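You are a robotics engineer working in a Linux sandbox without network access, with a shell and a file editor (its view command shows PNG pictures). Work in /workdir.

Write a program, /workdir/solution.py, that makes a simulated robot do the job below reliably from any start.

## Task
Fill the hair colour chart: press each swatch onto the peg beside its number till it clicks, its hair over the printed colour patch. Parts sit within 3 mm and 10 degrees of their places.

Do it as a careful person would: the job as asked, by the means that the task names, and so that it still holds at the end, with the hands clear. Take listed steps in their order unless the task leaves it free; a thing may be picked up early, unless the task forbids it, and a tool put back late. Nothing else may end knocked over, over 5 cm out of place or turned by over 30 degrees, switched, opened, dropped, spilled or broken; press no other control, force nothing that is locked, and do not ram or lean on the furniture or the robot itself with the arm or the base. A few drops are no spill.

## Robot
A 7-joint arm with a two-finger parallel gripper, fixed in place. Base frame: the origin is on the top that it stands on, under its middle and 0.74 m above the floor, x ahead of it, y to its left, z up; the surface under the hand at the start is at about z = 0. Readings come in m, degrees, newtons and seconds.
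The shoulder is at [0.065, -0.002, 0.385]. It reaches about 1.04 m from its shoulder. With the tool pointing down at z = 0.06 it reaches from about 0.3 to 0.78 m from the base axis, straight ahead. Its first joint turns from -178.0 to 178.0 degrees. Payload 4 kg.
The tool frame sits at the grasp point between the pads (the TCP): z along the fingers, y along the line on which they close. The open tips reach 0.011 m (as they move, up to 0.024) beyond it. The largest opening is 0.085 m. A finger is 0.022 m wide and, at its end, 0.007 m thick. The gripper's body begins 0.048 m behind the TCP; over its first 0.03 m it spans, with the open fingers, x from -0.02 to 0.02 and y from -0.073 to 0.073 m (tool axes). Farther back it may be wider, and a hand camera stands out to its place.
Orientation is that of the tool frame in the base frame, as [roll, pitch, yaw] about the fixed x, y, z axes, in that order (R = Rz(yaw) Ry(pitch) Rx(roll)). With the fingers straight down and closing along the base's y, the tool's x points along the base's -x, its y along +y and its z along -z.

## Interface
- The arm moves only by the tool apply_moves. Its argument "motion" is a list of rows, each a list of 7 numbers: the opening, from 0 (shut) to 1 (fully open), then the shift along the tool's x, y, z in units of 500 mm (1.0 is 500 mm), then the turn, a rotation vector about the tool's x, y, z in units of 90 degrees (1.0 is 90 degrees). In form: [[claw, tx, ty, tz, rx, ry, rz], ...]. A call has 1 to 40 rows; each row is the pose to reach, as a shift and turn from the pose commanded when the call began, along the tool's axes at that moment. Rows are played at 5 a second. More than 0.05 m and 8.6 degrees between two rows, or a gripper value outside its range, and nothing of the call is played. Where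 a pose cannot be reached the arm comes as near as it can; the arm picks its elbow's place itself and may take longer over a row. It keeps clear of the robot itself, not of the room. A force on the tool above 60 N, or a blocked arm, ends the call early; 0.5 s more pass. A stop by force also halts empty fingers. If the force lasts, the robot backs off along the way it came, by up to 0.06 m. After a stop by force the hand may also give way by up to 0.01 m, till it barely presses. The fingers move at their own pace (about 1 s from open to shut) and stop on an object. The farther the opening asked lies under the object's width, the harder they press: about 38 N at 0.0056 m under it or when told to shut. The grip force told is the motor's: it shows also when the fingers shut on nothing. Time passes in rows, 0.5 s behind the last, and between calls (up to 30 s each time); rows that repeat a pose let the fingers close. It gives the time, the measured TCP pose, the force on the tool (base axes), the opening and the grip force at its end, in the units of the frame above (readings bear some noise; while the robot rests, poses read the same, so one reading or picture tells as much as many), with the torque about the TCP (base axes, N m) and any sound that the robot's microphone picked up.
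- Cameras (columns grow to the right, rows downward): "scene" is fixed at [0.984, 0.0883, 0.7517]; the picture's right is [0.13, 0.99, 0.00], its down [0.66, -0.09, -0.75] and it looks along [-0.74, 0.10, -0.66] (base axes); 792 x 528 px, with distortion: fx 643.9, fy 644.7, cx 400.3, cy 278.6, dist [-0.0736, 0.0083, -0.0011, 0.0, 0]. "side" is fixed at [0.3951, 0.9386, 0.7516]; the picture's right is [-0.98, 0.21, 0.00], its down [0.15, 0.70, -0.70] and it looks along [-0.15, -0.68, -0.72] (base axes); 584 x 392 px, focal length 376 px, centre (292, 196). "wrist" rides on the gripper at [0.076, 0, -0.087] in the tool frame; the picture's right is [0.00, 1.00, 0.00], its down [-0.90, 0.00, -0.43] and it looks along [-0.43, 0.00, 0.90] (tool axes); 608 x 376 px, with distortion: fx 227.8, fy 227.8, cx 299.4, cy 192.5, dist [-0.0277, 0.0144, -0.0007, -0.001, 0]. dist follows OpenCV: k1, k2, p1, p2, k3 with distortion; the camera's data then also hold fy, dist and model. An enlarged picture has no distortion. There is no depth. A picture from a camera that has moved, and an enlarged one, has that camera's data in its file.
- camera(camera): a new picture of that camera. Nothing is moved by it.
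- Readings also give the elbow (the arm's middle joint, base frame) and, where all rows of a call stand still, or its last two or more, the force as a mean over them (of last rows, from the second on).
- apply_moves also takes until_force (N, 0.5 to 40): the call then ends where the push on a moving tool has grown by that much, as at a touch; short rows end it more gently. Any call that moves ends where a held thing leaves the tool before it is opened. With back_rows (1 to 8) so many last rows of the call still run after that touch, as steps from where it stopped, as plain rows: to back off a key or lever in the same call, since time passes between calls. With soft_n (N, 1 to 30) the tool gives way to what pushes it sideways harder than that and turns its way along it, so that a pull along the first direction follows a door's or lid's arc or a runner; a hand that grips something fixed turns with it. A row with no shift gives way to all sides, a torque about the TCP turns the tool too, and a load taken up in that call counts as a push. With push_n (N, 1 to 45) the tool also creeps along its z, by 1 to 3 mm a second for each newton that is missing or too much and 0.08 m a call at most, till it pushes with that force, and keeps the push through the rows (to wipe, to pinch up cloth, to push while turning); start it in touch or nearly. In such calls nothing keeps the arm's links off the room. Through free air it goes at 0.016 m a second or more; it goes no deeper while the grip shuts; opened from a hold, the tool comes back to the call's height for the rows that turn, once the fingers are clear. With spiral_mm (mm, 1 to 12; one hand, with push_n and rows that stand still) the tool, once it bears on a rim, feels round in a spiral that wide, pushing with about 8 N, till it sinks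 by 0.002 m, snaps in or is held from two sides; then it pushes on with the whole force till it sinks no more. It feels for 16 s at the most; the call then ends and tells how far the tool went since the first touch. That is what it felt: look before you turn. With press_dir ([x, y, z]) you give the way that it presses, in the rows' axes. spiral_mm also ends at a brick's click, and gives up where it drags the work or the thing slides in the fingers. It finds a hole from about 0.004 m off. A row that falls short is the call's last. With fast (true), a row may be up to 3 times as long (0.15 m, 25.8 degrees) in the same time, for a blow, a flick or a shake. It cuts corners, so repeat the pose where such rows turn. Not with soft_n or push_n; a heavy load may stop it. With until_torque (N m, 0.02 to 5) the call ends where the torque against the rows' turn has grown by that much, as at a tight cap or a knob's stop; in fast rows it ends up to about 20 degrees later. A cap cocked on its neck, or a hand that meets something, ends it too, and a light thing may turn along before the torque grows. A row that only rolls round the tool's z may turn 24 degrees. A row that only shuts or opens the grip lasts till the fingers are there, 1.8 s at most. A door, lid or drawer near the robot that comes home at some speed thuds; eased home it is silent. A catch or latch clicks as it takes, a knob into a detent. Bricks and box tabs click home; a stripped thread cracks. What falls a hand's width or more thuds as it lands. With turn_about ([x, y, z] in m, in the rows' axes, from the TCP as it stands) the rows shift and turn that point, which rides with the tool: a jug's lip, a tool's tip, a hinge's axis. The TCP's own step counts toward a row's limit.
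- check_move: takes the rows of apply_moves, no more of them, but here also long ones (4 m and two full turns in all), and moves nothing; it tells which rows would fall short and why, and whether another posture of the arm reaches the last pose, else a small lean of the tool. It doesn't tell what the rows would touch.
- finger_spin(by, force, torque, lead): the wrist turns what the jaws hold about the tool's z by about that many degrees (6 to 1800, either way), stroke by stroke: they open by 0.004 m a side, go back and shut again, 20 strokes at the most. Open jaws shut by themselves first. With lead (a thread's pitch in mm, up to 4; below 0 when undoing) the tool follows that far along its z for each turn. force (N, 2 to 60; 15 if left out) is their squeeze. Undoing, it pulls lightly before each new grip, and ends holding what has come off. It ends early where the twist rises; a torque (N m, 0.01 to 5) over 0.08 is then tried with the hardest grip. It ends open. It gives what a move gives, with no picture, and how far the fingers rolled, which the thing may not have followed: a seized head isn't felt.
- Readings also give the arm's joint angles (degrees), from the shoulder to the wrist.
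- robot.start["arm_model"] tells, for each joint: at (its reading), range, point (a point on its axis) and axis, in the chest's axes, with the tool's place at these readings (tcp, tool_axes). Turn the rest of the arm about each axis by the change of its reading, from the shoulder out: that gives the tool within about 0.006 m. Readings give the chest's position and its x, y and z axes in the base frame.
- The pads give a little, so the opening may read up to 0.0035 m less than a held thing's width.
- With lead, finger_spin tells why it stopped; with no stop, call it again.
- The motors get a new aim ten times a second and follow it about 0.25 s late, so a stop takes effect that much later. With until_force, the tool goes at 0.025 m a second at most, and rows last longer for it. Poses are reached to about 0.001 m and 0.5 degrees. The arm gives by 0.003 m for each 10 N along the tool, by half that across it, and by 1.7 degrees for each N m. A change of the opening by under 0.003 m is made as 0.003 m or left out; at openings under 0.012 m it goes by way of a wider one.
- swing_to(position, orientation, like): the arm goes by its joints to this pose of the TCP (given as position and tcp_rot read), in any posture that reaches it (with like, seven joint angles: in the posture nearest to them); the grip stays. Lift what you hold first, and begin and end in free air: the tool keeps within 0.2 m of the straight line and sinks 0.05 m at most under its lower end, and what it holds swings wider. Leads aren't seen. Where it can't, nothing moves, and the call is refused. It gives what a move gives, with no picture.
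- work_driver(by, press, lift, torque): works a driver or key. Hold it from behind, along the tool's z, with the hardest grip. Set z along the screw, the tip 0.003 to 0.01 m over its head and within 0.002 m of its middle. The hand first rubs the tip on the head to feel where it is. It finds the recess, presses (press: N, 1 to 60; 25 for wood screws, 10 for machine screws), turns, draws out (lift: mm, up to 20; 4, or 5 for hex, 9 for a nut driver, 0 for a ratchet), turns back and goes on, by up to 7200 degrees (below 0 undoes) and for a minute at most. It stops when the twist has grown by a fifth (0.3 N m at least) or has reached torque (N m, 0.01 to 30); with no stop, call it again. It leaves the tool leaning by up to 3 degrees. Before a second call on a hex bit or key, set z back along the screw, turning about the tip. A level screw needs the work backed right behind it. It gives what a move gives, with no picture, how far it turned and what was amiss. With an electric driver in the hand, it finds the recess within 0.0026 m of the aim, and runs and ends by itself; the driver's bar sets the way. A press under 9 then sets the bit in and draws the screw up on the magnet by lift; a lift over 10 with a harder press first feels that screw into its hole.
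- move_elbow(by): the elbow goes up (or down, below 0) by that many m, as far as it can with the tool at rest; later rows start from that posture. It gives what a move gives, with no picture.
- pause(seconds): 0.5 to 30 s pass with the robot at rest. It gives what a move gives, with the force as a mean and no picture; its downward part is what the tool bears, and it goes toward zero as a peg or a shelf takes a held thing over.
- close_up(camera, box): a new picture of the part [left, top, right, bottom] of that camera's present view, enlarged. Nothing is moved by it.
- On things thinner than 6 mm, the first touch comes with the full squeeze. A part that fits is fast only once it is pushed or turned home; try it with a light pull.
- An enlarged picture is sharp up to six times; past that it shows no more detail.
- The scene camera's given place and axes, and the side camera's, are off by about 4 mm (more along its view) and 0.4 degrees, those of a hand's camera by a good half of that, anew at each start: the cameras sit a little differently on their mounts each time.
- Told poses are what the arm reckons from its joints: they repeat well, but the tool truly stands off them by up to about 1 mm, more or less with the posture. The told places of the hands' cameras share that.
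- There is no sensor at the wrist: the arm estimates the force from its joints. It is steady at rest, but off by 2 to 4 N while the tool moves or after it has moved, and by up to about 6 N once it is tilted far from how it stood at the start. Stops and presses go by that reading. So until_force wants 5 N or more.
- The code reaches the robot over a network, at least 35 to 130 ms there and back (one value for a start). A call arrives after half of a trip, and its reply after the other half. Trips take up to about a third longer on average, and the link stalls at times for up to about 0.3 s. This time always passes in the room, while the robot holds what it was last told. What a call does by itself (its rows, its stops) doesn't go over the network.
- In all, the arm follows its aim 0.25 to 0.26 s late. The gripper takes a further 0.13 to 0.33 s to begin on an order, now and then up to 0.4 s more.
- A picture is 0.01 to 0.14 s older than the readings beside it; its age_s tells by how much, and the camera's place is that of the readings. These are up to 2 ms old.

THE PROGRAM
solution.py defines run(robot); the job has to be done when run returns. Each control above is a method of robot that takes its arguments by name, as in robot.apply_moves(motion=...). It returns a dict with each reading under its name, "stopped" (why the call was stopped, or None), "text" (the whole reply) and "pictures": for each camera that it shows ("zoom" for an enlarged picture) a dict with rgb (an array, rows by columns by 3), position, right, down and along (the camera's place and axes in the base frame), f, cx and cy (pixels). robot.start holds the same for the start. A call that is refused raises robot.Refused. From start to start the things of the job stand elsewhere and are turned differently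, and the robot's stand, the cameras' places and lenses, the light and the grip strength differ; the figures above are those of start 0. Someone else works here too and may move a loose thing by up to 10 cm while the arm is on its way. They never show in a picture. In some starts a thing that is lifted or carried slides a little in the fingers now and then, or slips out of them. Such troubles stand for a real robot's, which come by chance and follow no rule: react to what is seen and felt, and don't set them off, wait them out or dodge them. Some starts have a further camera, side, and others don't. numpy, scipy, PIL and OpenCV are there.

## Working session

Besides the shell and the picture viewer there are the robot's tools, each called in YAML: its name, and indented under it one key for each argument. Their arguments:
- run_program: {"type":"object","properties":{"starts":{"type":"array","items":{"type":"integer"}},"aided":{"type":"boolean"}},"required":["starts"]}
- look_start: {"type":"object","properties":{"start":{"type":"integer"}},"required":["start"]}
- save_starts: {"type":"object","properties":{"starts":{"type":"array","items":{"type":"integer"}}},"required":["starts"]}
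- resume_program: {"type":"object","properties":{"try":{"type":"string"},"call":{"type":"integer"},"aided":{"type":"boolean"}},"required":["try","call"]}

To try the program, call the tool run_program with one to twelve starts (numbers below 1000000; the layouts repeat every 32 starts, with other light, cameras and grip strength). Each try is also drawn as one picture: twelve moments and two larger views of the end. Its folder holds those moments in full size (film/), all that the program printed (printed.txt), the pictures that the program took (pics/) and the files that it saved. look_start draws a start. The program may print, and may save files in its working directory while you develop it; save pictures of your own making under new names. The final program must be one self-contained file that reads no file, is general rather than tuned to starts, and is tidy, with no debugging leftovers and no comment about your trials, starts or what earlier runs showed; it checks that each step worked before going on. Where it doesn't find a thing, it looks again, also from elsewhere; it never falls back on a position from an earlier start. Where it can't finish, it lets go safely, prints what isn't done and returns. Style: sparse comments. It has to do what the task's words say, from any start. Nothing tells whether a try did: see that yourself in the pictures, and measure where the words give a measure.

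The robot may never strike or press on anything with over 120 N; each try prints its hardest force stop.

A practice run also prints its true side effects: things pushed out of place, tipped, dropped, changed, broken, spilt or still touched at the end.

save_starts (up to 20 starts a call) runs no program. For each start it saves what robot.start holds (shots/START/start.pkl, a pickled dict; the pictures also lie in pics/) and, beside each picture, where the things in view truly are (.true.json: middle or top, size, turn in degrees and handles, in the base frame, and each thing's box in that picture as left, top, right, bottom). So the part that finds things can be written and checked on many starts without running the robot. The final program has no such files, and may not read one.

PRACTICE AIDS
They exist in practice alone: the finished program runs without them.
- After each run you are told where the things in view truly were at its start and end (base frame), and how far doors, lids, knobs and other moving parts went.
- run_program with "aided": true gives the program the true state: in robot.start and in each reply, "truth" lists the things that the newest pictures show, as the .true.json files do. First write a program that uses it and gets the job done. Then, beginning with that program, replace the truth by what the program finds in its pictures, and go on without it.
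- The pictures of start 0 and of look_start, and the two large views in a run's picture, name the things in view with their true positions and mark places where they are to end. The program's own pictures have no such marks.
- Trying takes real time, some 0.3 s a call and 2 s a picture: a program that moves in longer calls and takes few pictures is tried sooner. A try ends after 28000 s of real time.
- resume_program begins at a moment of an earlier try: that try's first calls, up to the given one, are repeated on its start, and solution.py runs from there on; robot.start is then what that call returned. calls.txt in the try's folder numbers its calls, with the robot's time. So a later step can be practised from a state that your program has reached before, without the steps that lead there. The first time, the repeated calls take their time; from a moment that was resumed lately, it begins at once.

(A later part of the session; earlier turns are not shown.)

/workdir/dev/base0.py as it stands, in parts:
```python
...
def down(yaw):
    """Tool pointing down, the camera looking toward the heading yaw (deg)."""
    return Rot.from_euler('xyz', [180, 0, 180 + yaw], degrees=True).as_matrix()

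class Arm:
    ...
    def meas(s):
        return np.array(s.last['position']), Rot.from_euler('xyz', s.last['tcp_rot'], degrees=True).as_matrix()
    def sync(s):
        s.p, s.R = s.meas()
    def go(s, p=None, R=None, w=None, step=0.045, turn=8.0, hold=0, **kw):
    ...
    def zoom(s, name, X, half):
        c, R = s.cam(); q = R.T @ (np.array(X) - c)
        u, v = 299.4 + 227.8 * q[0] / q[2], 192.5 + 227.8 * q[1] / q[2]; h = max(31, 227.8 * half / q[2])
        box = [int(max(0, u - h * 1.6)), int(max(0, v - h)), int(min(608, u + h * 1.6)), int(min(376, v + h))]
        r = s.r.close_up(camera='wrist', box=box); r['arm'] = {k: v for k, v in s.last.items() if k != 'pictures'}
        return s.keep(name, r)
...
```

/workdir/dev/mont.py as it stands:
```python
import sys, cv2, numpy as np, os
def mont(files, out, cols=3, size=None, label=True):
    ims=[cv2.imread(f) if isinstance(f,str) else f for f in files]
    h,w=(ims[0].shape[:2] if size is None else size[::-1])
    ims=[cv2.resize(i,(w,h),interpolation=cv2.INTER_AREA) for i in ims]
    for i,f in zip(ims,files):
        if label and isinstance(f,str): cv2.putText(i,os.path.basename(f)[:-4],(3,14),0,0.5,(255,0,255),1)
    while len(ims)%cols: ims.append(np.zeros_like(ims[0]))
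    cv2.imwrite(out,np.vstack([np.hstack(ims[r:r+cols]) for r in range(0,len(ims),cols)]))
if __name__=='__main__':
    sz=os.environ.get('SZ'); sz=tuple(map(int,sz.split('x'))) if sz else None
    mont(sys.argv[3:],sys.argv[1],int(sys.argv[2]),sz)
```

run_program:
  starts: [0]
  aided: true

```text
start 0: the program ran to its end; ended at 70 s after 63 calls; force stops 0; side effects: swatch chestnut lock is still touched; picture: runs/004_start0/film.png
truly, at the start (base frame, m): black hair swatch middle [0.415, -0.071, 0.016], turned -99.0 degrees; chestnut hair swatch middle [0.386, 0.004, 0.016], turned 90.0 degrees; ash hair swatch middle [0.386, 0.514, 0.016], turned 85.0 degrees; golden hair swatch middle [0.456, 0.041, 0.011], turned 168.0 degrees; blonde hair swatch middle [0.321, 0.629, 0.016], turned -139.0 degrees; cherry hair swatch middle [0.363, 0.462, 0.016], turned 45.0 degrees; copper hair swatch middle [0.247, 0.506, 0.015], turned -38.0 degrees; honey hair swatch middle [0.301, -0.01, 0.016], turned -79.0 degrees; slate hair swatch middle [0.229, -0.056, 0.012], turned -96.0 degrees; silver hair swatch middle [0.296, 0.57, 0.016], turned 82.0 degrees; rose hair swatch middle [0.283, -0.123, 0.016], turned -147.0 degrees; violet hair swatch middle [0.296, 0.059, 0.016], turned 88.0 degrees; navy hair swatch middle [0.386, 0.573, 0.016], turned 95.0 degrees; lagoon hair swatch middle [0.358, -0.054, 0.016], turned 5.0 degrees; moss hair swatch middle [0.253, 0.637, 0.016], turned -169.0 degrees; hair colour chart middle [0.345, 0.26, 0.019], turned 90.0 degrees
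truly, at the end (base frame, m): black hair swatch middle [0.415, -0.071, 0.016], turned -99.0 degrees; chestnut hair swatch middle [0.604, 0.182, 0.254], turned 96.0 degrees; ash hair swatch middle [0.386, 0.514, 0.016], turned 85.0 degrees; golden hair swatch middle [0.456, 0.041, 0.011], turned 168.0 degrees; blonde hair swatch middle [0.321, 0.629, 0.016], turned -139.0 degrees; cherry hair swatch middle [0.363, 0.462, 0.016], turned 45.0 degrees; copper hair swatch middle [0.247, 0.506, 0.015], turned -38.0 degrees; honey hair swatch middle [0.301, -0.01, 0.016], turned -79.0 degrees; slate hair swatch middle [0.229, -0.056, 0.012], turned -96.0 degrees; silver hair swatch middle [0.296, 0.57, 0.016], turned 82.0 degrees; rose hair swatch middle [0.283, -0.123, 0.016], turned -147.0 degrees; violet hair swatch middle [0.296, 0.059, 0.016], turned 88.0 degrees; navy hair swatch middle [0.386, 0.573, 0.016], turned 95.0 degrees; lagoon hair swatch middle [0.357, -0.054, 0.016], turned 5.0 degrees; moss hair swatch middle [0.253, 0.637, 0.016], turned -169.0 degrees; hair colour chart middle [0.345, 0.26, 0.019], turned 90.0 degrees
0.3, 1.1, -1.5] w 0.0852 0.2 None t 30.7 []
go [0.35 0.26 0.1 ] -> [0.3492, 0.2602, 0.0993] [179.8, 0.1, -180.0] F [0.6, -1.7, -0.2] w 0.0852 0.1 None t 32.3 []
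go [0.44 0.26 0.1 ] -> [0.4397, 0.2599, 0.0992] [179.8, 0.0, -180.0] F [0.2, 0.7, -1.3] w 0.0852 0.1 None t 33.9 []
go [0.35 0.34 0.1 ] -> [0.3493, 0.3399, 0.0997] [179.8, 0.1, -180.0] F [1.3, -1.3, -0.8] w 0.0852 0.1 None t 35.5 []
go [0.44 0.34 0.1 ] -> [0.4396, 0.3398, 0.0994] [179.8, 0.0, -180.0] F [-0.5, -0.6, -3.0] w 0.0852 0.0 None t 37.1 []
go [0.33  0.246 0.06 ] -> [0.3294, 0.246, 0.0593] [179.8, 0.1, -180.0] F [0.1, 0.0, -1.9] w 0.0852 0.0 None t 38.9 []
go [0.4   0.246 0.06 ] -> [0.3994, 0.2461, 0.0597] [179.8, 0.1, -180.0] F [0.0, -0.8, -2.7] w 0.0852 0.1 None t 40.3 []
go [0.335 0.246 0.06 ] -> [0.3346, 0.2465, 0.0595] [179.9, 0.0, 90.0] F [0.6, -2.0, -2.2] w 0.0852 0.1 None t 43.7 []
go [0.34  0.246 0.06 ] -> [0.3391, 0.2461, 0.06] [-179.8, 0.0, 0.1] F [-1.9, 1.2, -2.9] w 0.0852 0.0 None t 47.1 []
go [0.35 0.2  0.1 ] -> [0.3495, 0.2003, 0.0991] [179.7, 0.1, -179.7] F [0.2, -0.3, -2.5] w 0.0852 0.1 None t 52.3 []
go [0.374 0.004 0.08 ] -> [0.3733, 0.0037, 0.0795] [179.9, 0.1, 180.0] F [0.4, 1.1, -2.5] w 0.0405 0.2 None t 54.2 []
go [0.3715 0.004  0.034 ] -> [0.3707, 0.0041, 0.0338] [179.9, 0.0, 180.0] F [-1.2, -1.3, -1.1] w 0.0405 0.0 None t 55.5 []
go [0.3715 0.004  0.034 ] -> [0.3708, 0.0042, 0.034] [179.9, 0.1, 180.0] F [-1.2, -1.0, -0.8] w 0.024 37.6 None t 57.1 []
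time: 57.1
position: [0.3708, 0.0042, 0.034]
tcp_rot: [179.9, 0.1, 180.0]
ft_force: [-1.2, -1.0, -0.8]
mean force: [-1.18, -1.14, -0.96]
ft_torque: [0.19, -0.17, 0.03]
width: 0.024
gripper_force: 37.6
joint angles: [1.3, 49.5, 1.2, 132.2, 28.9, -2.1, 150.5]
elbow: [0.3799, 0.0022, 0.658]
joints allow a turn about the tool's z of: [360.0, -80.0]
chest position: [0.0001, -0.0, 0.3849]
chest axes: [[1.0, 0.0, 0.0], [0.0, 1.0, 0.0], [0.0, 0.0, 1.0]]
go [0.3715 0.004  0.1   ] -> [0.3708, 0.0038, 0.0999] [179.9, 0.0, 180.0] F [1.3, -1.4, -1.0] w 0.024 37.9 None t 58.7 []
go [0.45 0.2  0.15] -> [0.4498, 0.2003, 0.1493] [-179.9, -0.1, 80.0] F [0.1, 0.8, -0.8] w 0.024 37.9 None t 62.3 []
go [0.62 0.16 0.3 ] -> [0.6203, 0.16, 0.2991] [69.8, -9.4, 93.6] F [0.3, 1.7, -2.6] w 0.024 38.0 None t 66.1 []
go [0.335 0.246 0.1  ] -> [0.5536, 0.1798, 0.2529] [91.5, 8.4, 108.5] F [0.5, 1.3, -3.3] w 0.024 37.5 None t 68.2 []
go [0.335 0.246 0.07 ] -> [0.5821, 0.1899, 0.2527] [91.5, 8.4, 108.5] F [-1.0, -1.7, -1.3] w 0.024 37.9 None t 69.3 []
```

```bash
cd /workdir && cat > dev/pk.py <<'EOF'
import sys,pickle,cv2,os
sys.path.insert(0,'/workdir/dev')
from mont import mont
def pic(f):
    r=pickle.load(open(f,'rb')); return list(r['pictures'].values())[0]
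if __name__=='__main__':
    d=sys.argv[1]; ims=[]
    for n in sys.argv[3:]:
        i=pic(f'{d}/{n}.pkl')['rgb'][:,:,::-1].copy(); cv2.putText(i,n,(3,14),0,0.5,(255,0,255),1); ims.append(i)
    sz=os.environ.get('SZ'); sz=tuple(map(int,sz.split('x'))) if sz else None
    mont(ims,'/workdir/v/m.png',int(sys.argv[2]),sz)
EOF
python3 dev/pk.py runs/004_start0 3 p0 p1 p2 g1 g2 g3 g4 g5 g6 g7 g8 g9; python3 -c "
import pickle
print(pickle.load(open('runs/004_start0/g10.pkl','rb'))['arm']['text'])"
```

```text
time: 69.3
position: [0.5821, 0.1899, 0.2527]
tcp_rot: [91.5, 8.4, 108.5]
ft_force: [-1.0, -1.7, -1.3]
mean force: [-0.31, -1.46, -1.69]
ft_torque: [0.19, -0.17, 0.07]
width: 0.024
gripper_force: 37.9
joint angles: [58.7, 82.3, 45.8, 140.2, -21.7, -102.8, 42.8]
elbow: [0.2829, 0.353, 0.4371]
joints allow a turn about the tool's z of: [360.0, -190.0]
chest position: [0.0001, -0.0, 0.3849]
chest axes: [[1.0, 0.0, 0.0], [0.0, 1.0, 0.0], [0.0, 0.0, 1.0]]
```

View /workdir/v/m.png

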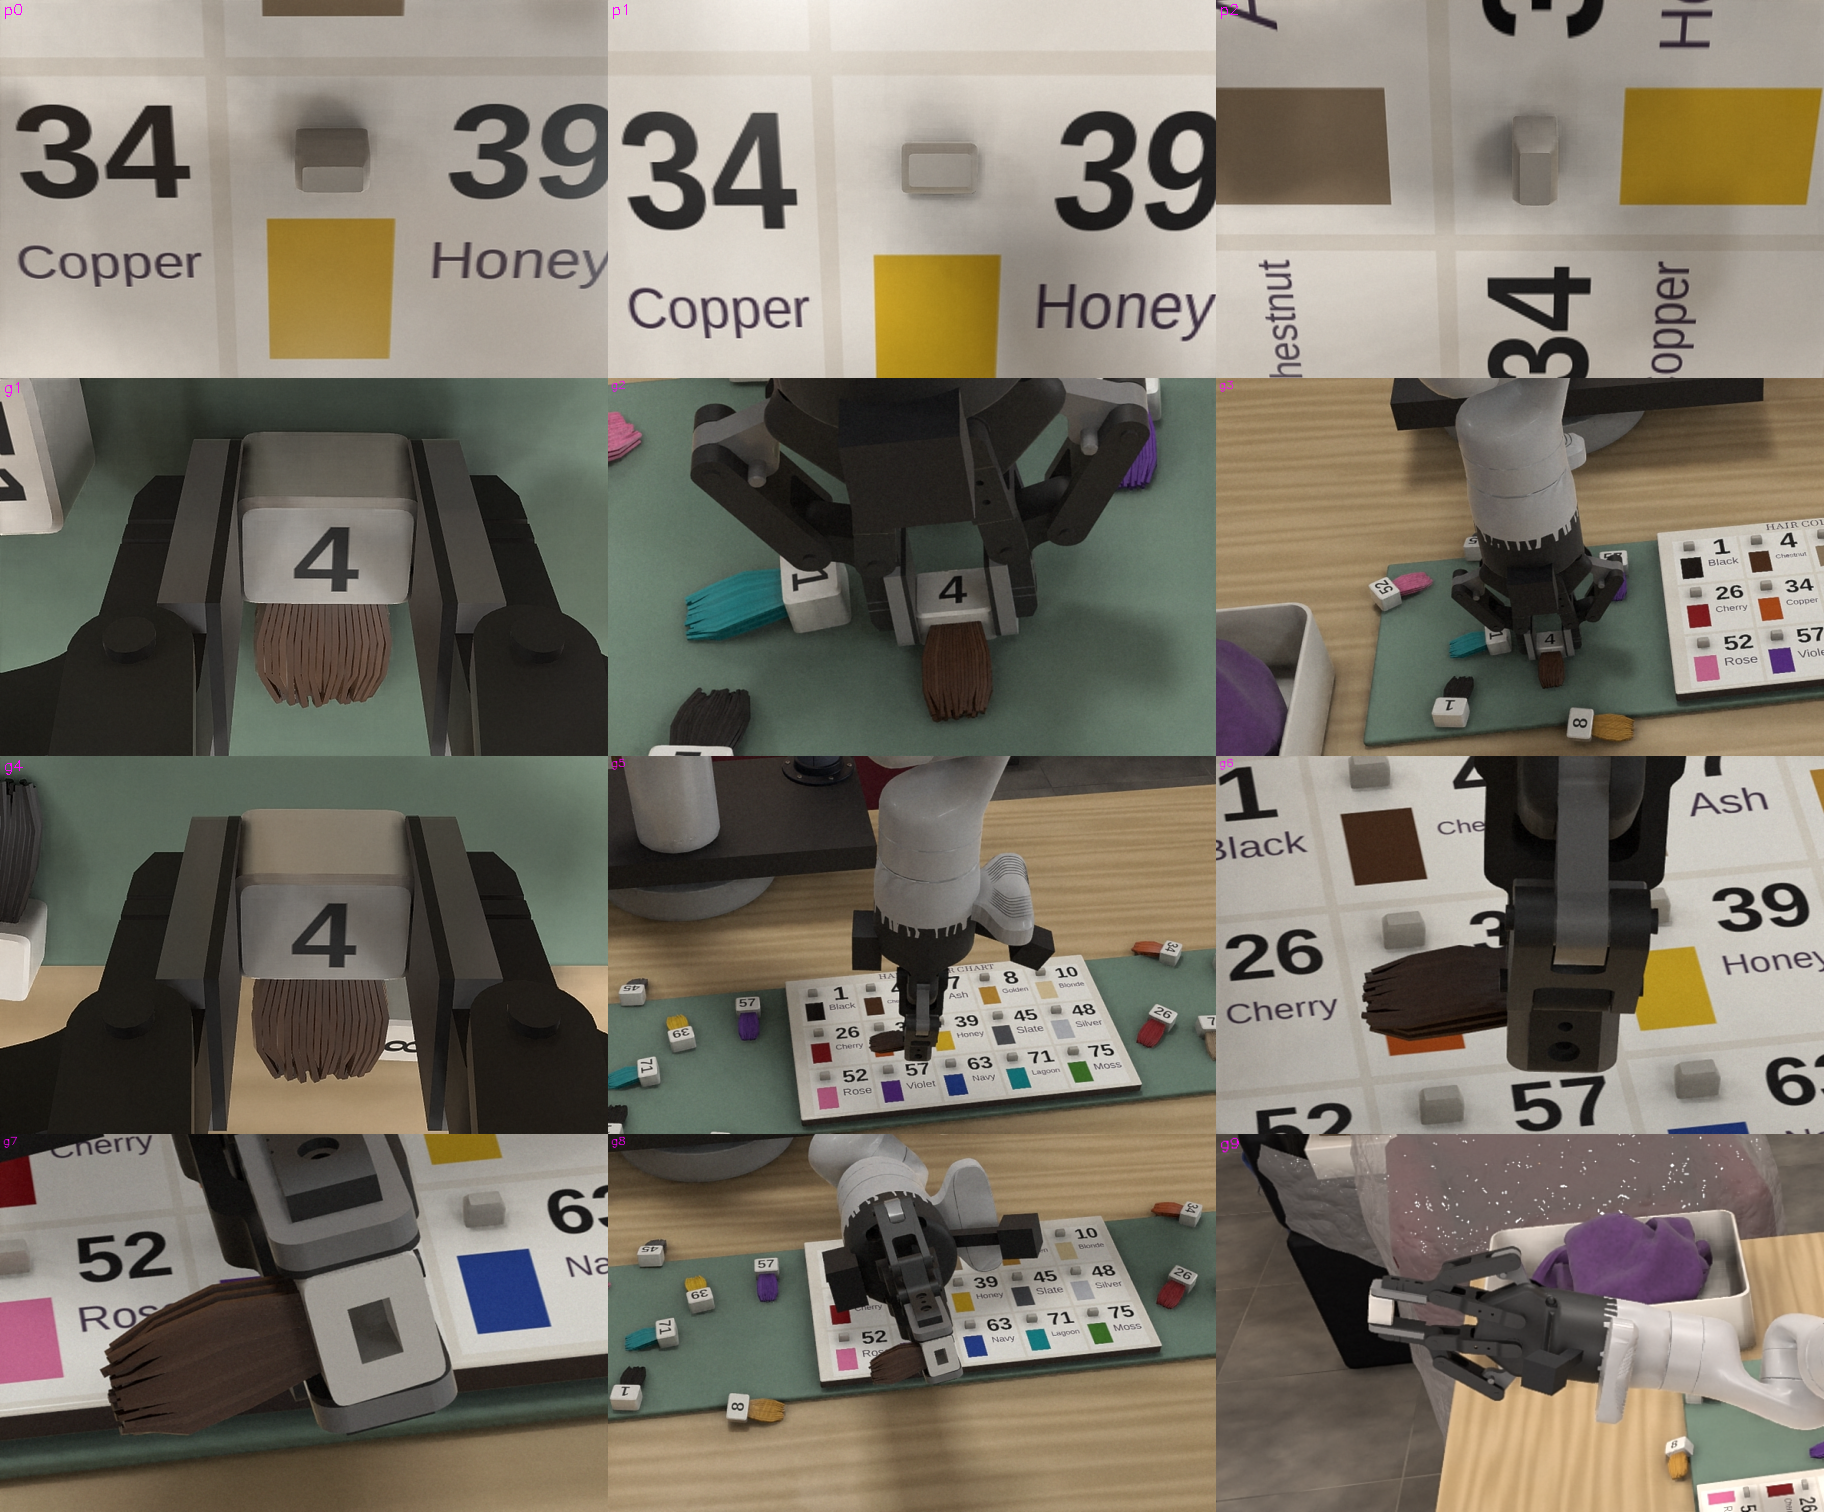

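```bash
cd /workdir && cat > dev/vw.py <<'EOF'
import numpy as np, cv2, pickle
from scipy.spatial.transform import Rotation as Rot
class V:
    def __init__(s,P):
        s.rgb=P['rgb']; s.c=np.array(P['position'],float)
        s.R=Rot.from_matrix(np.array([P['right'],P['down'],P['along']]).T).as_matrix()
        s.f=P['f']; s.fy=P.get('fy',s.f); s.cx=P['cx']; s.cy=P['cy']; s.dist=P.get('dist')
    def proj(s,X):
        q=(np.asarray(X)-s.c)@s.R; x=q[...,0]/q[...,2]; y=q[...,1]/q[...,2]
        if s.dist is not None:
            k1,k2,p1,p2,k3=s.dist; r=x*x+y*y; g=1+k1*r+k2*r*r
            x,y=x*g+2*p1*x*y+p2*(r+2*x*x),y*g+p1*(r+2*y*y)+2*p2*x*y
        return np.stack([s.f*x+s.cx-OFF,s.fy*y+s.cy-OFF],-1)
    def samp(s,X,img=None):
        u=s.proj(X).astype(np.float32)
        return cv2.remap(s.rgb if img is None else img,u[...,0],u[...,1],cv2.INTER_LINEAR)
OFF=0.5
def load(f):
    r=pickle.load(open(f,'rb')); v=V(list(r['pictures'].values())[0]); v.rep=r; return v
def grid(x0,x1,y0,y1,z,res):
    X,Y=np.meshgrid(np.arange(x0,x1,res),np.arange(y0,y1,res),indexing='ij')
    return np.stack([X,Y,np.full_like(X,z)],-1)
EOF
cat > dev/t1.py <<'EOF'
from vw import *
vs=[load(f'/workdir/runs/004_start0/c{k}.pkl') for k in range(17)]
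print(vs[0].rep.keys())
for z in np.arange(0.016,0.028,0.001):
    G=grid(0.26,0.43,0.11,0.41,z,0.0005)
    o=np.array([v.samp(G).astype(float).mean(2) for v in vs[:11]]); o[o==0]=np.nan
    o/=np.nanmedian(o,axis=(1,2))[:,None,None]
    print(round(z,4),np.nanmean(np.nanstd(o,0)))
G=grid(0.24,0.45,0.09,0.43,0.022,0.00025)
o=np.array([v.samp(G).astype(np.float32) for v in vs]); o[o.sum(-1)==0]=np.nan
m=np.nan_to_num(np.nanmedian(o,0)).astype(np.uint8)
cv2.imwrite('/workdir/v/m.png',m[:,:,::-1])
EOF
cd dev; python3 t1.py 2>/dev/null
```

```text
dict_keys(['stopped', 'text', '1.63 times; it has an f, cx and cy of its own', 'truth', 'pictures', 'arm'])
0.016 0.248518506122507
0.017 0.251076820284385
0.018 0.2539915553911871
0.019 0.257217119926324
0.02 0.26105221454236843
0.021 0.26551105766685223
0.022 0.26985161981475514
0.023 0.2745169450593736
0.024 0.27859890106308216
0.025 0.2831916360288723
0.026 0.286934837647273
0.027 0.29129923400024826
```

View /workdir/v/m.png

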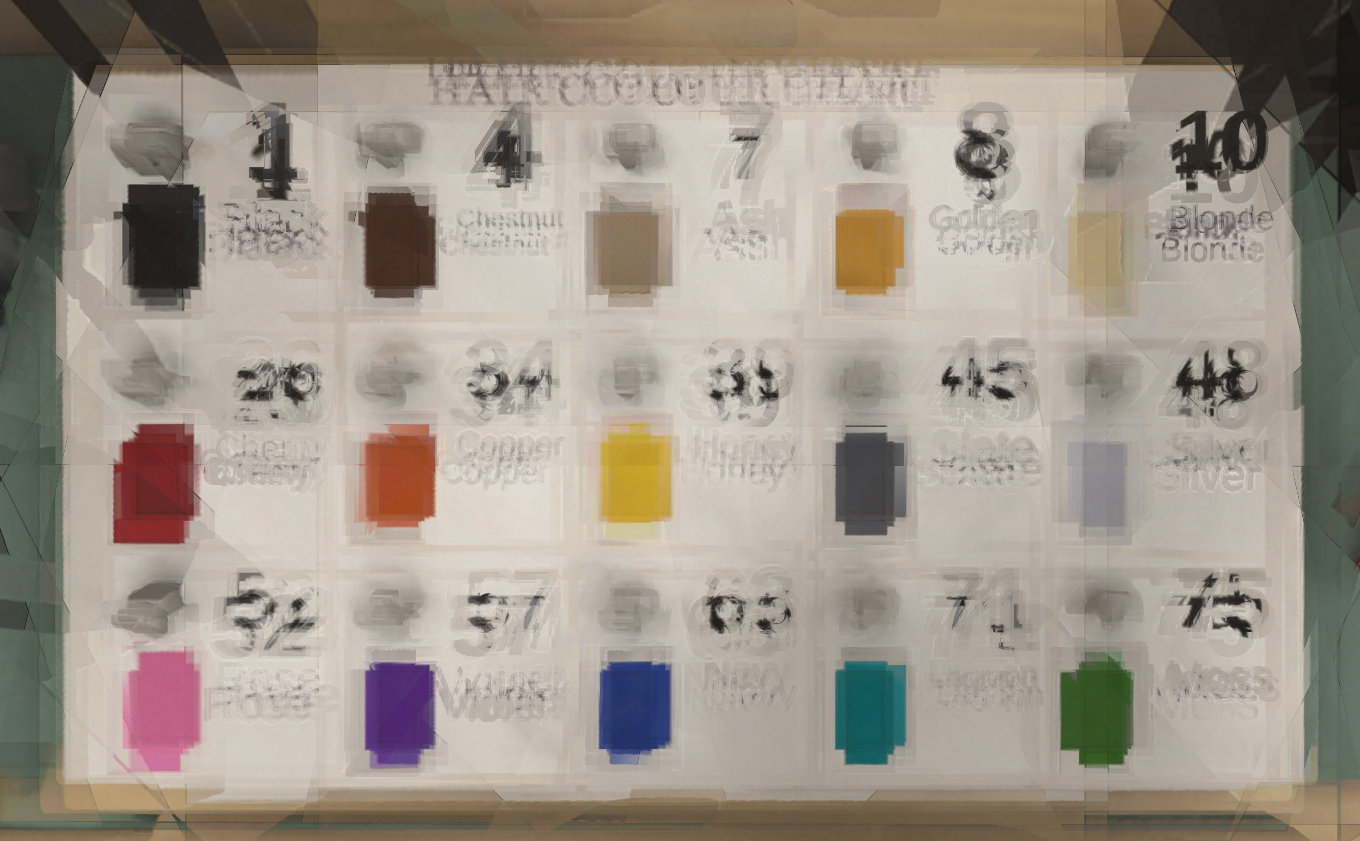

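```bash
cd /workdir && cat > dev/t2.py <<'EOF'
from vw import *
from scipy.optimize import least_squares
from scipy.ndimage import gaussian_filter1d
names=[f'c{k}' for k in range(17)]+[f'p{k}' for k in range(4)]
vs=[load(f'/workdir/runs/004_start0/{n}.pkl') for n in names]
for v in vs:
    a=v.rep['arm']; R=Rot.from_euler('xyz',a['tcp_rot'],degrees=True).as_matrix()
    v.c0,v.R0=v.c.copy(),v.R.copy()
print([np.round(Rot.from_euler('xyz',v.rep['arm']['tcp_rot'],degrees=True).as_matrix().T@(v.c-v.rep['arm']['position']),4).tolist() for v in vs[:6]])
# params: x0,y0,z,px,py,h,w ; hand-eye 6
g=np.array([0.3015,0.1300,0.017,0.0585,0.0595,0.026,0.017]); he=np.zeros(6)
idx=np.array([(r,c,s,t) for r in range(3) for c in range(5) for s in range(4) for t in np.linspace(-.35,.35,6)])
def pts(g,I):
    r,c,s,t=I.T; n=np.array([[1,0],[-1,0],[0,1],[0,-1]])[s.astype(int)]
    x=g[0]+r*g[3]+g[5]*np.where(s<2,n[:,0]*.5,t); y=g[1]+c*g[4]+g[6]*np.where(s<2,t,n[:,1]*.5)
    return np.stack([x,y,np.full_like(x,g[2])],1),np.c_[n,0*x]
def setv(he):
    for v in vs: v.c=v.c0+v.R0@he[:3]; v.R=v.R0@Rot.from_rotvec(he[3:]).as_matrix()
for rng in (0.006,0.004,0.002,0.001,0.001):
    setv(he); obs=[]
    for v in vs:
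        X,n=pts(g,idx); d=np.linspace(-rng,rng,81)
        P=X[:,None]+n[:,None]*d[None,:,None]; u=v.proj(P)
        ok=((u>2)&(u<[605,375])).all((1,2))
        s=v.samp(P,v.rgb.astype(np.float32)).min(2); gr=gaussian_filter1d(s,2,axis=1,order=1)
        k=gr.argmax(1); ok&=(s[:,-1]-s[:,0]>25)&(k>3)&(k<77)
        w=np.clip(gr-0.5*gr.max(1,keepdims=True),0,None); dd=(w*d).sum(1)/(w.sum(1)+1e-9)
        U=v.proj(X+n*dd[:,None]); ray=np.c_[(U[:,0]-v.cx+OFF)/v.f,(U[:,1]-v.cy+OFF)/v.f,np.ones(len(U))]
        obs.append((idx[ok],ray[ok]))
    def res1(g,v,I,ray):
        X,n=pts(g,I); r=ray@v.R.T; t=(g[2]-v.c[2])/r[:,2]
        return ((v.c+r*t[:,None]-X)*n).sum(1)*1000
    def res(p):
        setv(p[7:]); return np.concatenate([res1(p[:7],v,*o) for v,o in zip(vs,obs)])
    s=least_squares(res,np.r_[g,he],loss='cauchy',f_scale=rng*250,x_scale=1e-3); g,he=s.x[:7],s.x[7:]
    print(np.round(g*1000,2),np.round(he[:3]*1000,2),np.round(np.degrees(he[3:]),2),np.median(abs(s.fun)),len(s.fun))
setv(he)
base=[(v.c.copy(),v.R.copy()) for v in vs]
def res(p):
    out=[]
    for k,(v,o,(c,R)) in enumerate(zip(vs,obs,base)):
        q=p[7+6*k:13+6*k]; v.c=c+q[:3]; v.R=Rot.from_rotvec(q[3:]).as_matrix()@R
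        out+= [res1(p[:7],v,*o), q[:3]*1000*0.05,q[3:]*57*0.3]
    return np.concatenate(out)
s=least_squares(res,np.r_[g,np.zeros(6*len(vs))],loss='cauchy',f_scale=0.1,x_scale=1e-3,max_nfev=25); res(s.x); g=s.x[:7]
print(np.round(g*1000,2),np.median(abs(s.fun)))
for k,v in enumerate(vs): print(names[k],np.round(s.x[7+6*k:10+6*k]*1000,2),np.round(np.degrees(s.x[10+6*k:13+6*k]),2),np.median(abs(res1(g,v,*obs[k]))).round(3))
pickle.dump((g,he,[(v.c,v.R) for v in vs]),open('cal0.pkl','wb'))
G=grid(0.24,0.45,0.09,0.43,g[2],0.00025)
o=np.array([v.samp(G).astype(np.float32) for v in vs[:17]]); o[o.sum(-1)==0]=np.nan
m=np.nan_to_num(np.nanmedian(o,0)).astype(np.uint8)
cv2.imwrite('/workdir/v/m.png',m[:,:,::-1])
EOF
cd dev; python3 t2.py 2>&1 | grep -v Warn
```

```text
  m=np.nan_to_num(np.nanmedian(o,0)).astype(np.uint8)
[[0.0761, -0.0008, -0.0857], [0.0759, -0.0008, -0.0859], [0.076, -0.0008, -0.0854], [0.0758, -0.0008, -0.0855], [0.0759, -0.0011, -0.0859], [0.0759, -0.0011, -0.0857]]
[301.18 126.88  22.36  58.13  59.98  26.12  18.23] [-1.55  2.92 -2.32] [-0.15 -0.07 -0.02] 0.10884483109740994 3503
[301.2  126.81  22.47  58.12  59.99  26.14  18.14] [-1.57  3.01 -2.38] [-0.14 -0.07 -0.02] 0.10104199812266401 3912
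[301.2  126.8   22.47  58.12  59.99  26.15  18.14] [-1.57  3.04 -2.38] [-0.13 -0.07 -0.02] 0.10712483116823157 3984
[301.2  126.78  22.49  58.12  60.    26.15  18.14] [-1.58  3.09 -2.42] [-0.13 -0.07 -0.02] 0.1063329923225581 4014
[301.2  126.78  22.49  58.12  60.    26.15  18.14] [-1.58  3.09 -2.42] [-0.13 -0.07 -0.02] 0.1069361990891915 4015
[350.35 243.1  151.67  12.76  13.17   5.74   3.98] 0.019958003885267583
c0 [ 45.74  -1.12 -47.24] [ 0.   -0.06 -0.  ] 0.018
c1 [ 29.93 -43.02 -16.55] [ 0.04  0.04 -0.01] 0.014
c2 [-10.36 -41.58 -91.01] [0.1  0.06 0.03] 0.038
c3 [-62.81 -56.38   1.64] [ 0.03 -0.03 -0.01] 0.014
c4 [-70.21  -5.68 -47.28] [ 0.03 -0.05  0.01] 0.02
c5 [-42.76  -5.55 -94.29] [ 0.1  -0.11  0.  ] 0.03
c6 [-54.25  36.42 -32.34] [-0.04 -0.07 -0.01] 0.011
c7 [-14.38  54.45  -0.69] [-0.03 -0.07 -0.03] 0.026
c8 [-69.91  -5.06  23.04] [0.04 0.   0.03] 0.015
c9 [-10.44 -61.21  22.91] [ 0.1  -0.08  0.03] 0.069
c10 [46.04 -1.32 22.86] [ 0.01  0.03 -0.03] 0.018
c11 [6.971e+01 7.705e+01 1.000e-02] [-0.    0.04 -0.01] 0.012
c12 [-1.32 76.89 -0.34] [-0.01  0.01  0.  ] 0.014
c13 [69.84 14.12 -0.13] [0.06 0.14 0.01] 0.041
c14 [-1.3  14.34 -0.14] [ 0.07 -0.08  0.02] 0.022
c15 [ 69.62 -48.01  -0.22] [-0.21  0.04 -0.04] 0.057
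c16 [ -1.03 -47.76  -0.34] [-0.21  0.04 -0.04] 0.012
p0 [85.12 25.48 30.62] [ 0.04 -0.57  0.01] 0.083
p1 [35.11 28.09  2.41] [ 0.02 -0.02  0.01] 0.009
p2 [ 25.08 -35.54  30.9 ] [ 1.08 -0.07  0.09] 0.005
p3 [-38.22  21.39  29.69] [ 0.03  1.01 -0.03] 0.007
```

View /workdir/v/m.png

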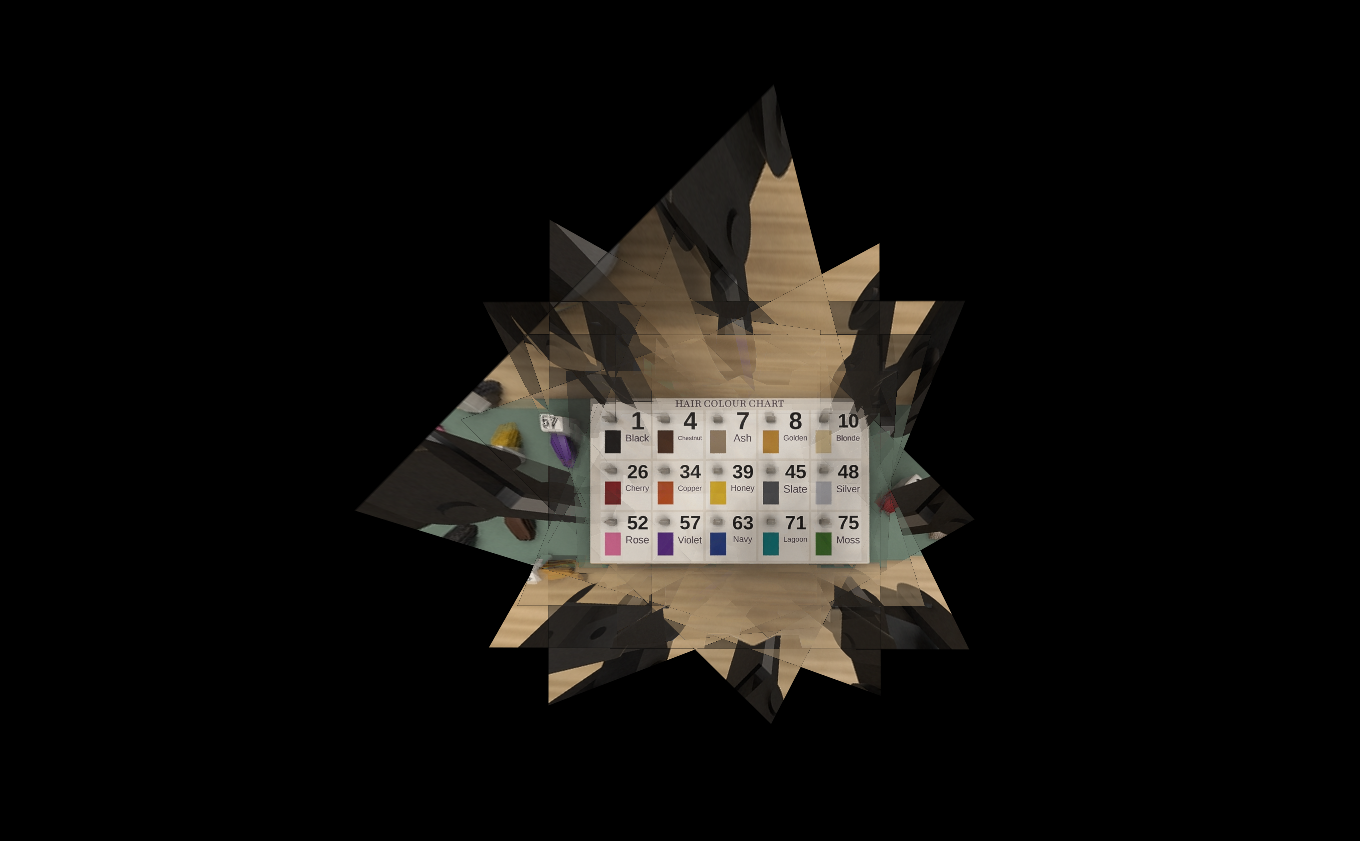

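```bash
cd /workdir/dev && python3 - <<'EOF'
s=open('t2.py').read()
s=s.replace("    return np.concatenate(out)","    return np.concatenate(out+[[(p[4]-0.06)*1e7]])").replace("s=least_squares(res,np.r_[g,np.zeros(6*len(vs))],loss='cauchy',f_scale=0.1","s=least_squares(res,np.r_[g,np.zeros(6*len(vs))],loss='huber',f_scale=0.03")
s+='''
ims=[]
for k in range(17,21):
    for z in (0,0.008):
        G=grid(g[0]+g[3]-0.034,g[0]+g[3]-0.014,g[1]+0.12-0.01,g[1]+0.12+0.01,g[2]+z,0.00005)[:400,:400]
        i=vs[k].samp(G); i=np.clip((i.astype(float)-i.mean())*2.5+150,0,255).astype(np.uint8)
        for j in range(0,400,20):
            for m in range(0,400,20): cv2.circle(i,(j,m),1 if (j%100 or m%100) else 2,(255,0,0),-1)
        ims.append(i)
cv2.imwrite('/workdir/v/m2.png',np.vstack([np.hstack(ims[::2]),np.hstack(ims[1::2])])[:,:,::-1])
'''
open('t2.py','w').write(s)
EOF
python3 t2.py 2>&1 | grep -v Warn | tail -23
```

```text
[301.2  126.78  22.49  58.12  60.    26.15  18.14] [-1.58  3.09 -2.42] [-0.13 -0.07 -0.02] 0.1069361990891915 4015
[301.2  126.78  22.49  58.12  60.    26.15  18.14] 0.10393827875490591
c0 [ 0. -0.  0.] [-0. -0.  0.] 0.126
c1 [-0. -0. -0.] [-0.  0. -0.] 0.1
c2 [-0.  0. -0.] [ 0.  0. -0.] 0.111
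c3 [-0.  0. -0.] [ 0.  0. -0.] 0.093
c4 [-0. -0.  0.] [-0.  0.  0.] 0.097
c5 [0. 0. 0.] [ 0. -0.  0.] 0.093
c6 [-0. -0. -0.] [-0.  0.  0.] 0.132
c7 [0. 0. 0.] [ 0. -0. -0.] 0.122
c8 [ 0.  0. -0.] [ 0. -0.  0.] 0.114
c9 [-0.  0. -0.] [ 0.  0. -0.] 0.104
c10 [-0.  0. -0.] [ 0.  0. -0.] 0.153
c11 [0. 0. 0.] [ 0. -0.  0.] 0.223
c12 [0. 0. 0.] [ 0. -0. -0.] 0.094
c13 [ 0. -0.  0.] [-0. -0. -0.] 0.064
c14 [-0.  0. -0.] [0. 0. 0.] 0.093
c15 [ 0. -0.  0.] [-0. -0. -0.] 0.07
c16 [0. 0. 0.] [ 0. -0.  0.] 0.148
p0 [0. 0. 0.] [ 0. -0.  0.] 0.099
p1 [0. 0. 0.] [-0. -0. -0.] 0.07
p2 [-0.  0. -0.] [ 0.  0. -0.] 0.054
p3 [-0. -0.  0.] [-0.  0.  0.] 0.112
```

View /workdir/v/m.png

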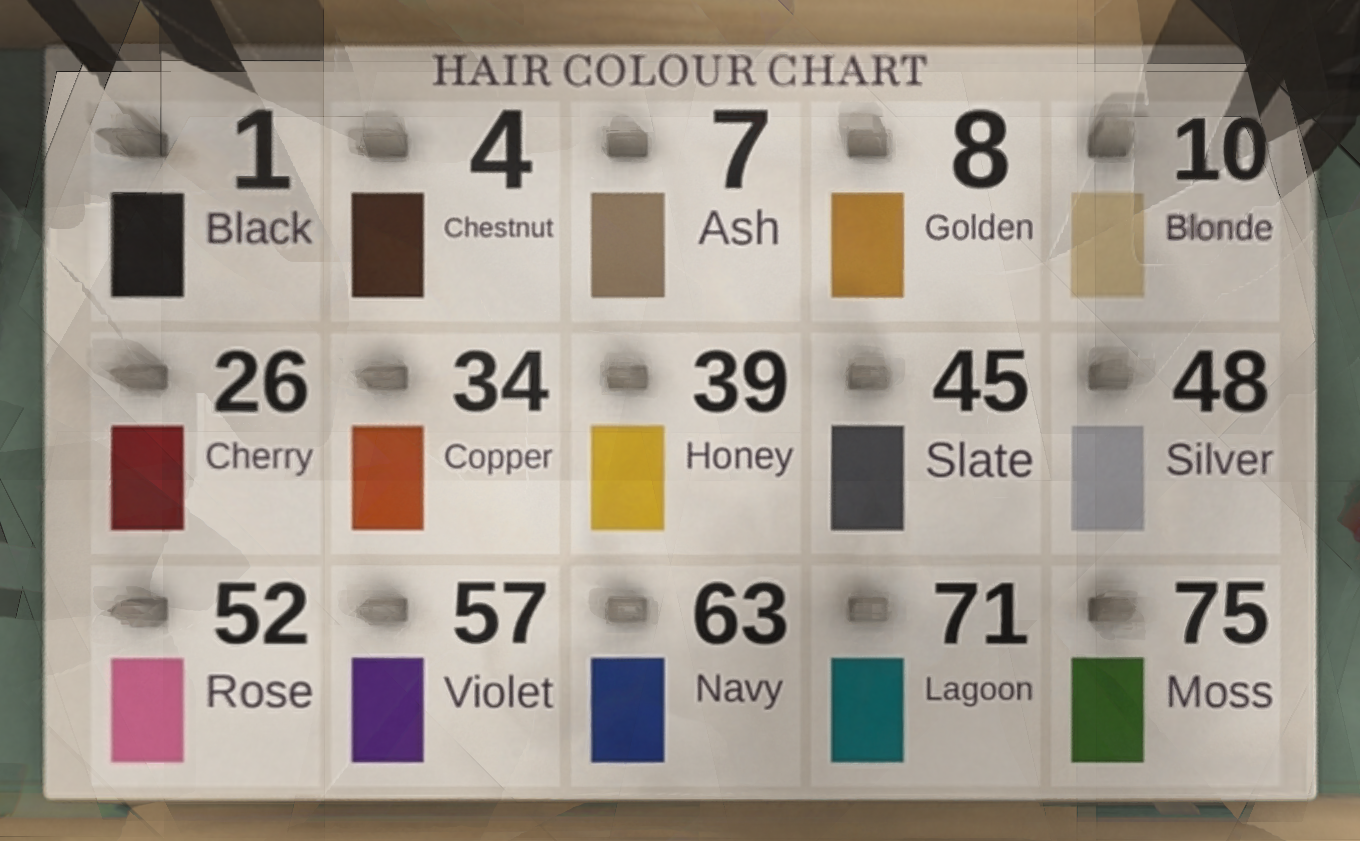

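View /workdir/v/m2.png

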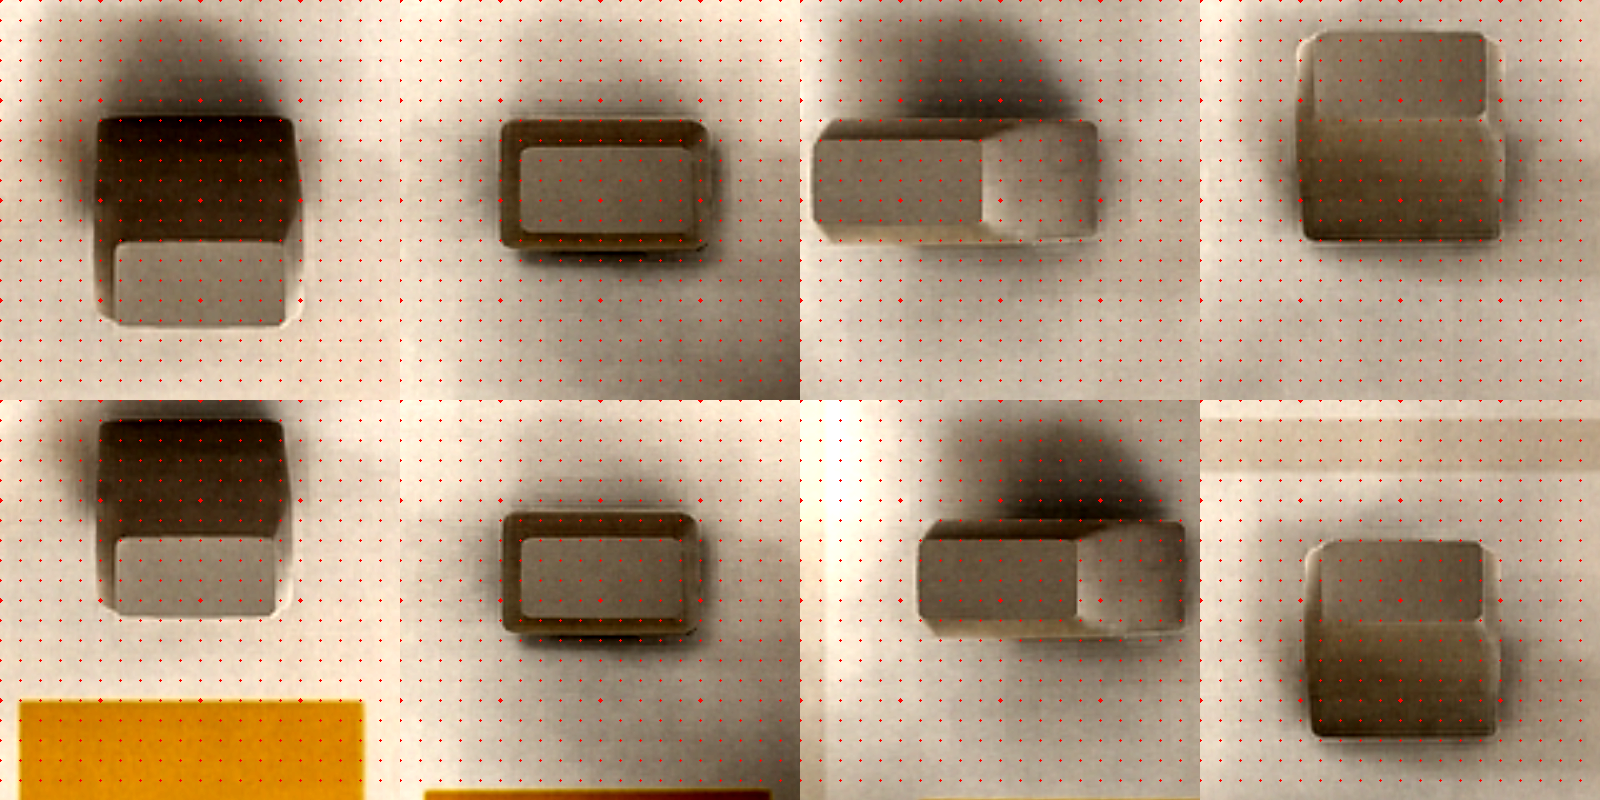

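```bash
cd /workdir
cat dev/base0.py > solution.py; cat >> solution.py <<'EOF'
NAMES='black chestnut ash golden blonde cherry copper honey slate silver rose violet navy lagoon moss'.split()
def run(robot):
    a = Arm(robot)
    T = {t['name'].split()[0]: t for t in robot.start['truth']}
    def peg(n):
        r, c = divmod(NAMES.index(n), 5); return np.array([0.2762 + 0.0581 * r, 0.1267 + 0.06 * c, 0.0225])
    def fine(p, R):
        a.go(p, R, hold=1)
        for _ in range(2): a.sync(); a.go(p, R)
    for n, off in (('chestnut', 0), ('ash', 0.0008), ('navy', 0.0016), ('silver', 0.0028)):
        print('=====', n, off)
        t = T[n]; h = t['yaw'] - 90; d = np.array([np.cos(np.radians(h)), np.sin(np.radians(h)), 0])
        g = np.array(t['centre']) - 0.0145 * d; g[2] = 0.036
        R = down(h) @ Rot.from_euler('y', 0, degrees=True).as_matrix()
        a.go(g + [0, 0, .06], R, w=0.038); fine(g + [0, 0, 0.02], R); a.sync(); a.go(g)
        a.zoom(n + '_a', g - [0, 0, .014], 0.02)
        a.go(w=0, hold=1); a.zoom(n + '_b', g - [0, 0, .014], 0.02)
        a.go(g + [0, 0, .07]); p = peg(n) + [0, off, 0.028]
        a.go(p + [0, 0, .06], down(0)); fine(p + [0, 0, .012], down(0))
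        a.zoom(n + '_c', p + [0, 0, -0.002], 0.02); a.zoom(n + '_d', p + [0, 0, -0.012], 0.05)
        print('-- down')
        for k in range(26):
            r = a.go(a.p - [0, 0, .001], hold=1)
            extra = [l for l in r['text'].split('\n') if l.split(':')[0] not in robot.start and not l.startswith(('mean', 'joints allow'))]
            if extra: print('   !!', extra)
            if r['ft_force'][2] > 42: break
        a.zoom(n + '_e', a.meas()[0] + [0, 0, -0.014], 0.02)
        print('-- up')
        for k in range(5): 
            r = a.go(a.p + [0, 0, .003], hold=1)
            if r['ft_force'][2] < 0: break
        a.go(w=0.036, hold=1); a.go(a.p + [0, 0, .05])
        a.zoom(n + '_f', peg(n) + [0.01, 0, 0.01], 0.03)
    for k in range(12): print('.' * 150)
EOF
```

```text
(no output)
```

run_program:
  starts: [0]
  aided: true

```text
start 0: the program ran to its end; ended at 185 s after 200 calls; force stops 0; side effects: none; picture: runs/005_start0/film.png
truly, at the start (base frame, m): black hair swatch middle [0.415, -0.071, 0.016], turned -99.0 degrees; chestnut hair swatch middle [0.386, 0.004, 0.016], turned 90.0 degrees; ash hair swatch middle [0.386, 0.514, 0.016], turned 85.0 degrees; golden hair swatch middle [0.456, 0.041, 0.011], turned 168.0 degrees; blonde hair swatch middle [0.321, 0.629, 0.016], turned -139.0 degrees; cherry hair swatch middle [0.363, 0.462, 0.016], turned 45.0 degrees; copper hair swatch middle [0.247, 0.506, 0.015], turned -38.0 degrees; honey hair swatch middle [0.301, -0.01, 0.016], turned -79.0 degrees; slate hair swatch middle [0.229, -0.056, 0.012], turned -96.0 degrees; silver hair swatch middle [0.296, 0.57, 0.016], turned 82.0 degrees; rose hair swatch middle [0.283, -0.123, 0.016], turned -147.0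 degrees; violet hair swatch middle [0.296, 0.059, 0.016], turned 88.0 degrees; navy hair swatch middle [0.386, 0.573, 0.016], turned 95.0 degrees; lagoon hair swatch middle [0.358, -0.054, 0.016], turned 5.0 degrees; moss hair swatch middle [0.253, 0.637, 0.016], turned -169.0 degrees; hair colour chart middle [0.345, 0.26, 0.019], turned 90.0 degrees
truly, at the end (base frame, m): black hair swatch middle [0.415, -0.07, 0.016], turned -99.0 degrees; chestnut hair swatch middle [0.292, 0.188, 0.03], turned 90.0 degrees; ash hair swatch middle [0.292, 0.248, 0.031], turned 90.0 degrees; golden hair swatch middle [0.457, 0.041, 0.011], turned 167.0 degrees; blonde hair swatch middle [0.321, 0.63, 0.016], turned -139.0 degrees; cherry hair swatch middle [0.364, 0.462, 0.016], turned 45.0 degrees; copper hair swatch middle [0.248, 0.507, 0.015], turned -38.0 degrees; honey hair swatch middle [0.302, -0.01, 0.016], turned -79.0 degrees; slate hair swatch middle [0.229, -0.056, 0.012], turned -96.0 degrees; silver hair swatch middle [0.35, 0.367, 0.031], turned 89.0 degrees; rose hair swatch middle [0.283, -0.122, 0.016], turned -147.0 degrees; violet hair swatch middle [0.297, 0.06, 0.016], turned 88.0 degrees; navy hair swatch middle [0.408, 0.248, 0.031], turned 91.0 degrees; lagoon hair swatch middle [0.358, -0.054, 0.016], turned 5.0 degrees; moss hair swatch middle [0.253, 0.637, 0.016], turned -169.0 degrees; hair colour chart middle [0.346, 0.261, 0.019], turned 90.0 degrees
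3] [179.6, 0.0, 179.9] F [-1.1, -2.7, 17.3] w 0.024 37.9 None t 179.9 []
go [0.3343 0.3695 0.0455] -> [0.3358, 0.3713, 0.0503] [179.5, -0.1, 179.9] F [0.0, -1.2, 11.0] w 0.024 38.1 None t 180.8 []
go [0.3343 0.3695 0.0485] -> [0.3354, 0.3707, 0.0504] [179.5, -0.1, 179.9] F [0.4, -0.4, 4.9] w 0.024 38.3 None t 181.7 []
go [0.3343 0.3695 0.0515] -> [0.3343, 0.3698, 0.051] [179.7, -0.3, 179.9] F [0.5, -2.5, 0.7] w 0.024 38.1 None t 182.7 []
go [0.3343 0.3695 0.0515] -> [0.3343, 0.3698, 0.0511] [179.7, -0.3, 179.9] F [0.5, -2.6, 0.8] w 0.0357 0.0 None t 184.0 []
go [0.3343 0.3695 0.1015] -> [0.3346, 0.3692, 0.1021] [179.7, -0.3, 179.9] F [0.0, 0.6, -2.2] w 0.0357 0.1 None t 185.0 []
......................................................................................................................................................
......................................................................................................................................................
......................................................................................................................................................
......................................................................................................................................................
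......................................................................................................................................................
......................................................................................................................................................
......................................................................................................................................................
......................................................................................................................................................
......................................................................................................................................................
......................................................................................................................................................
......................................................................................................................................................
......................................................................................................................................................
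```

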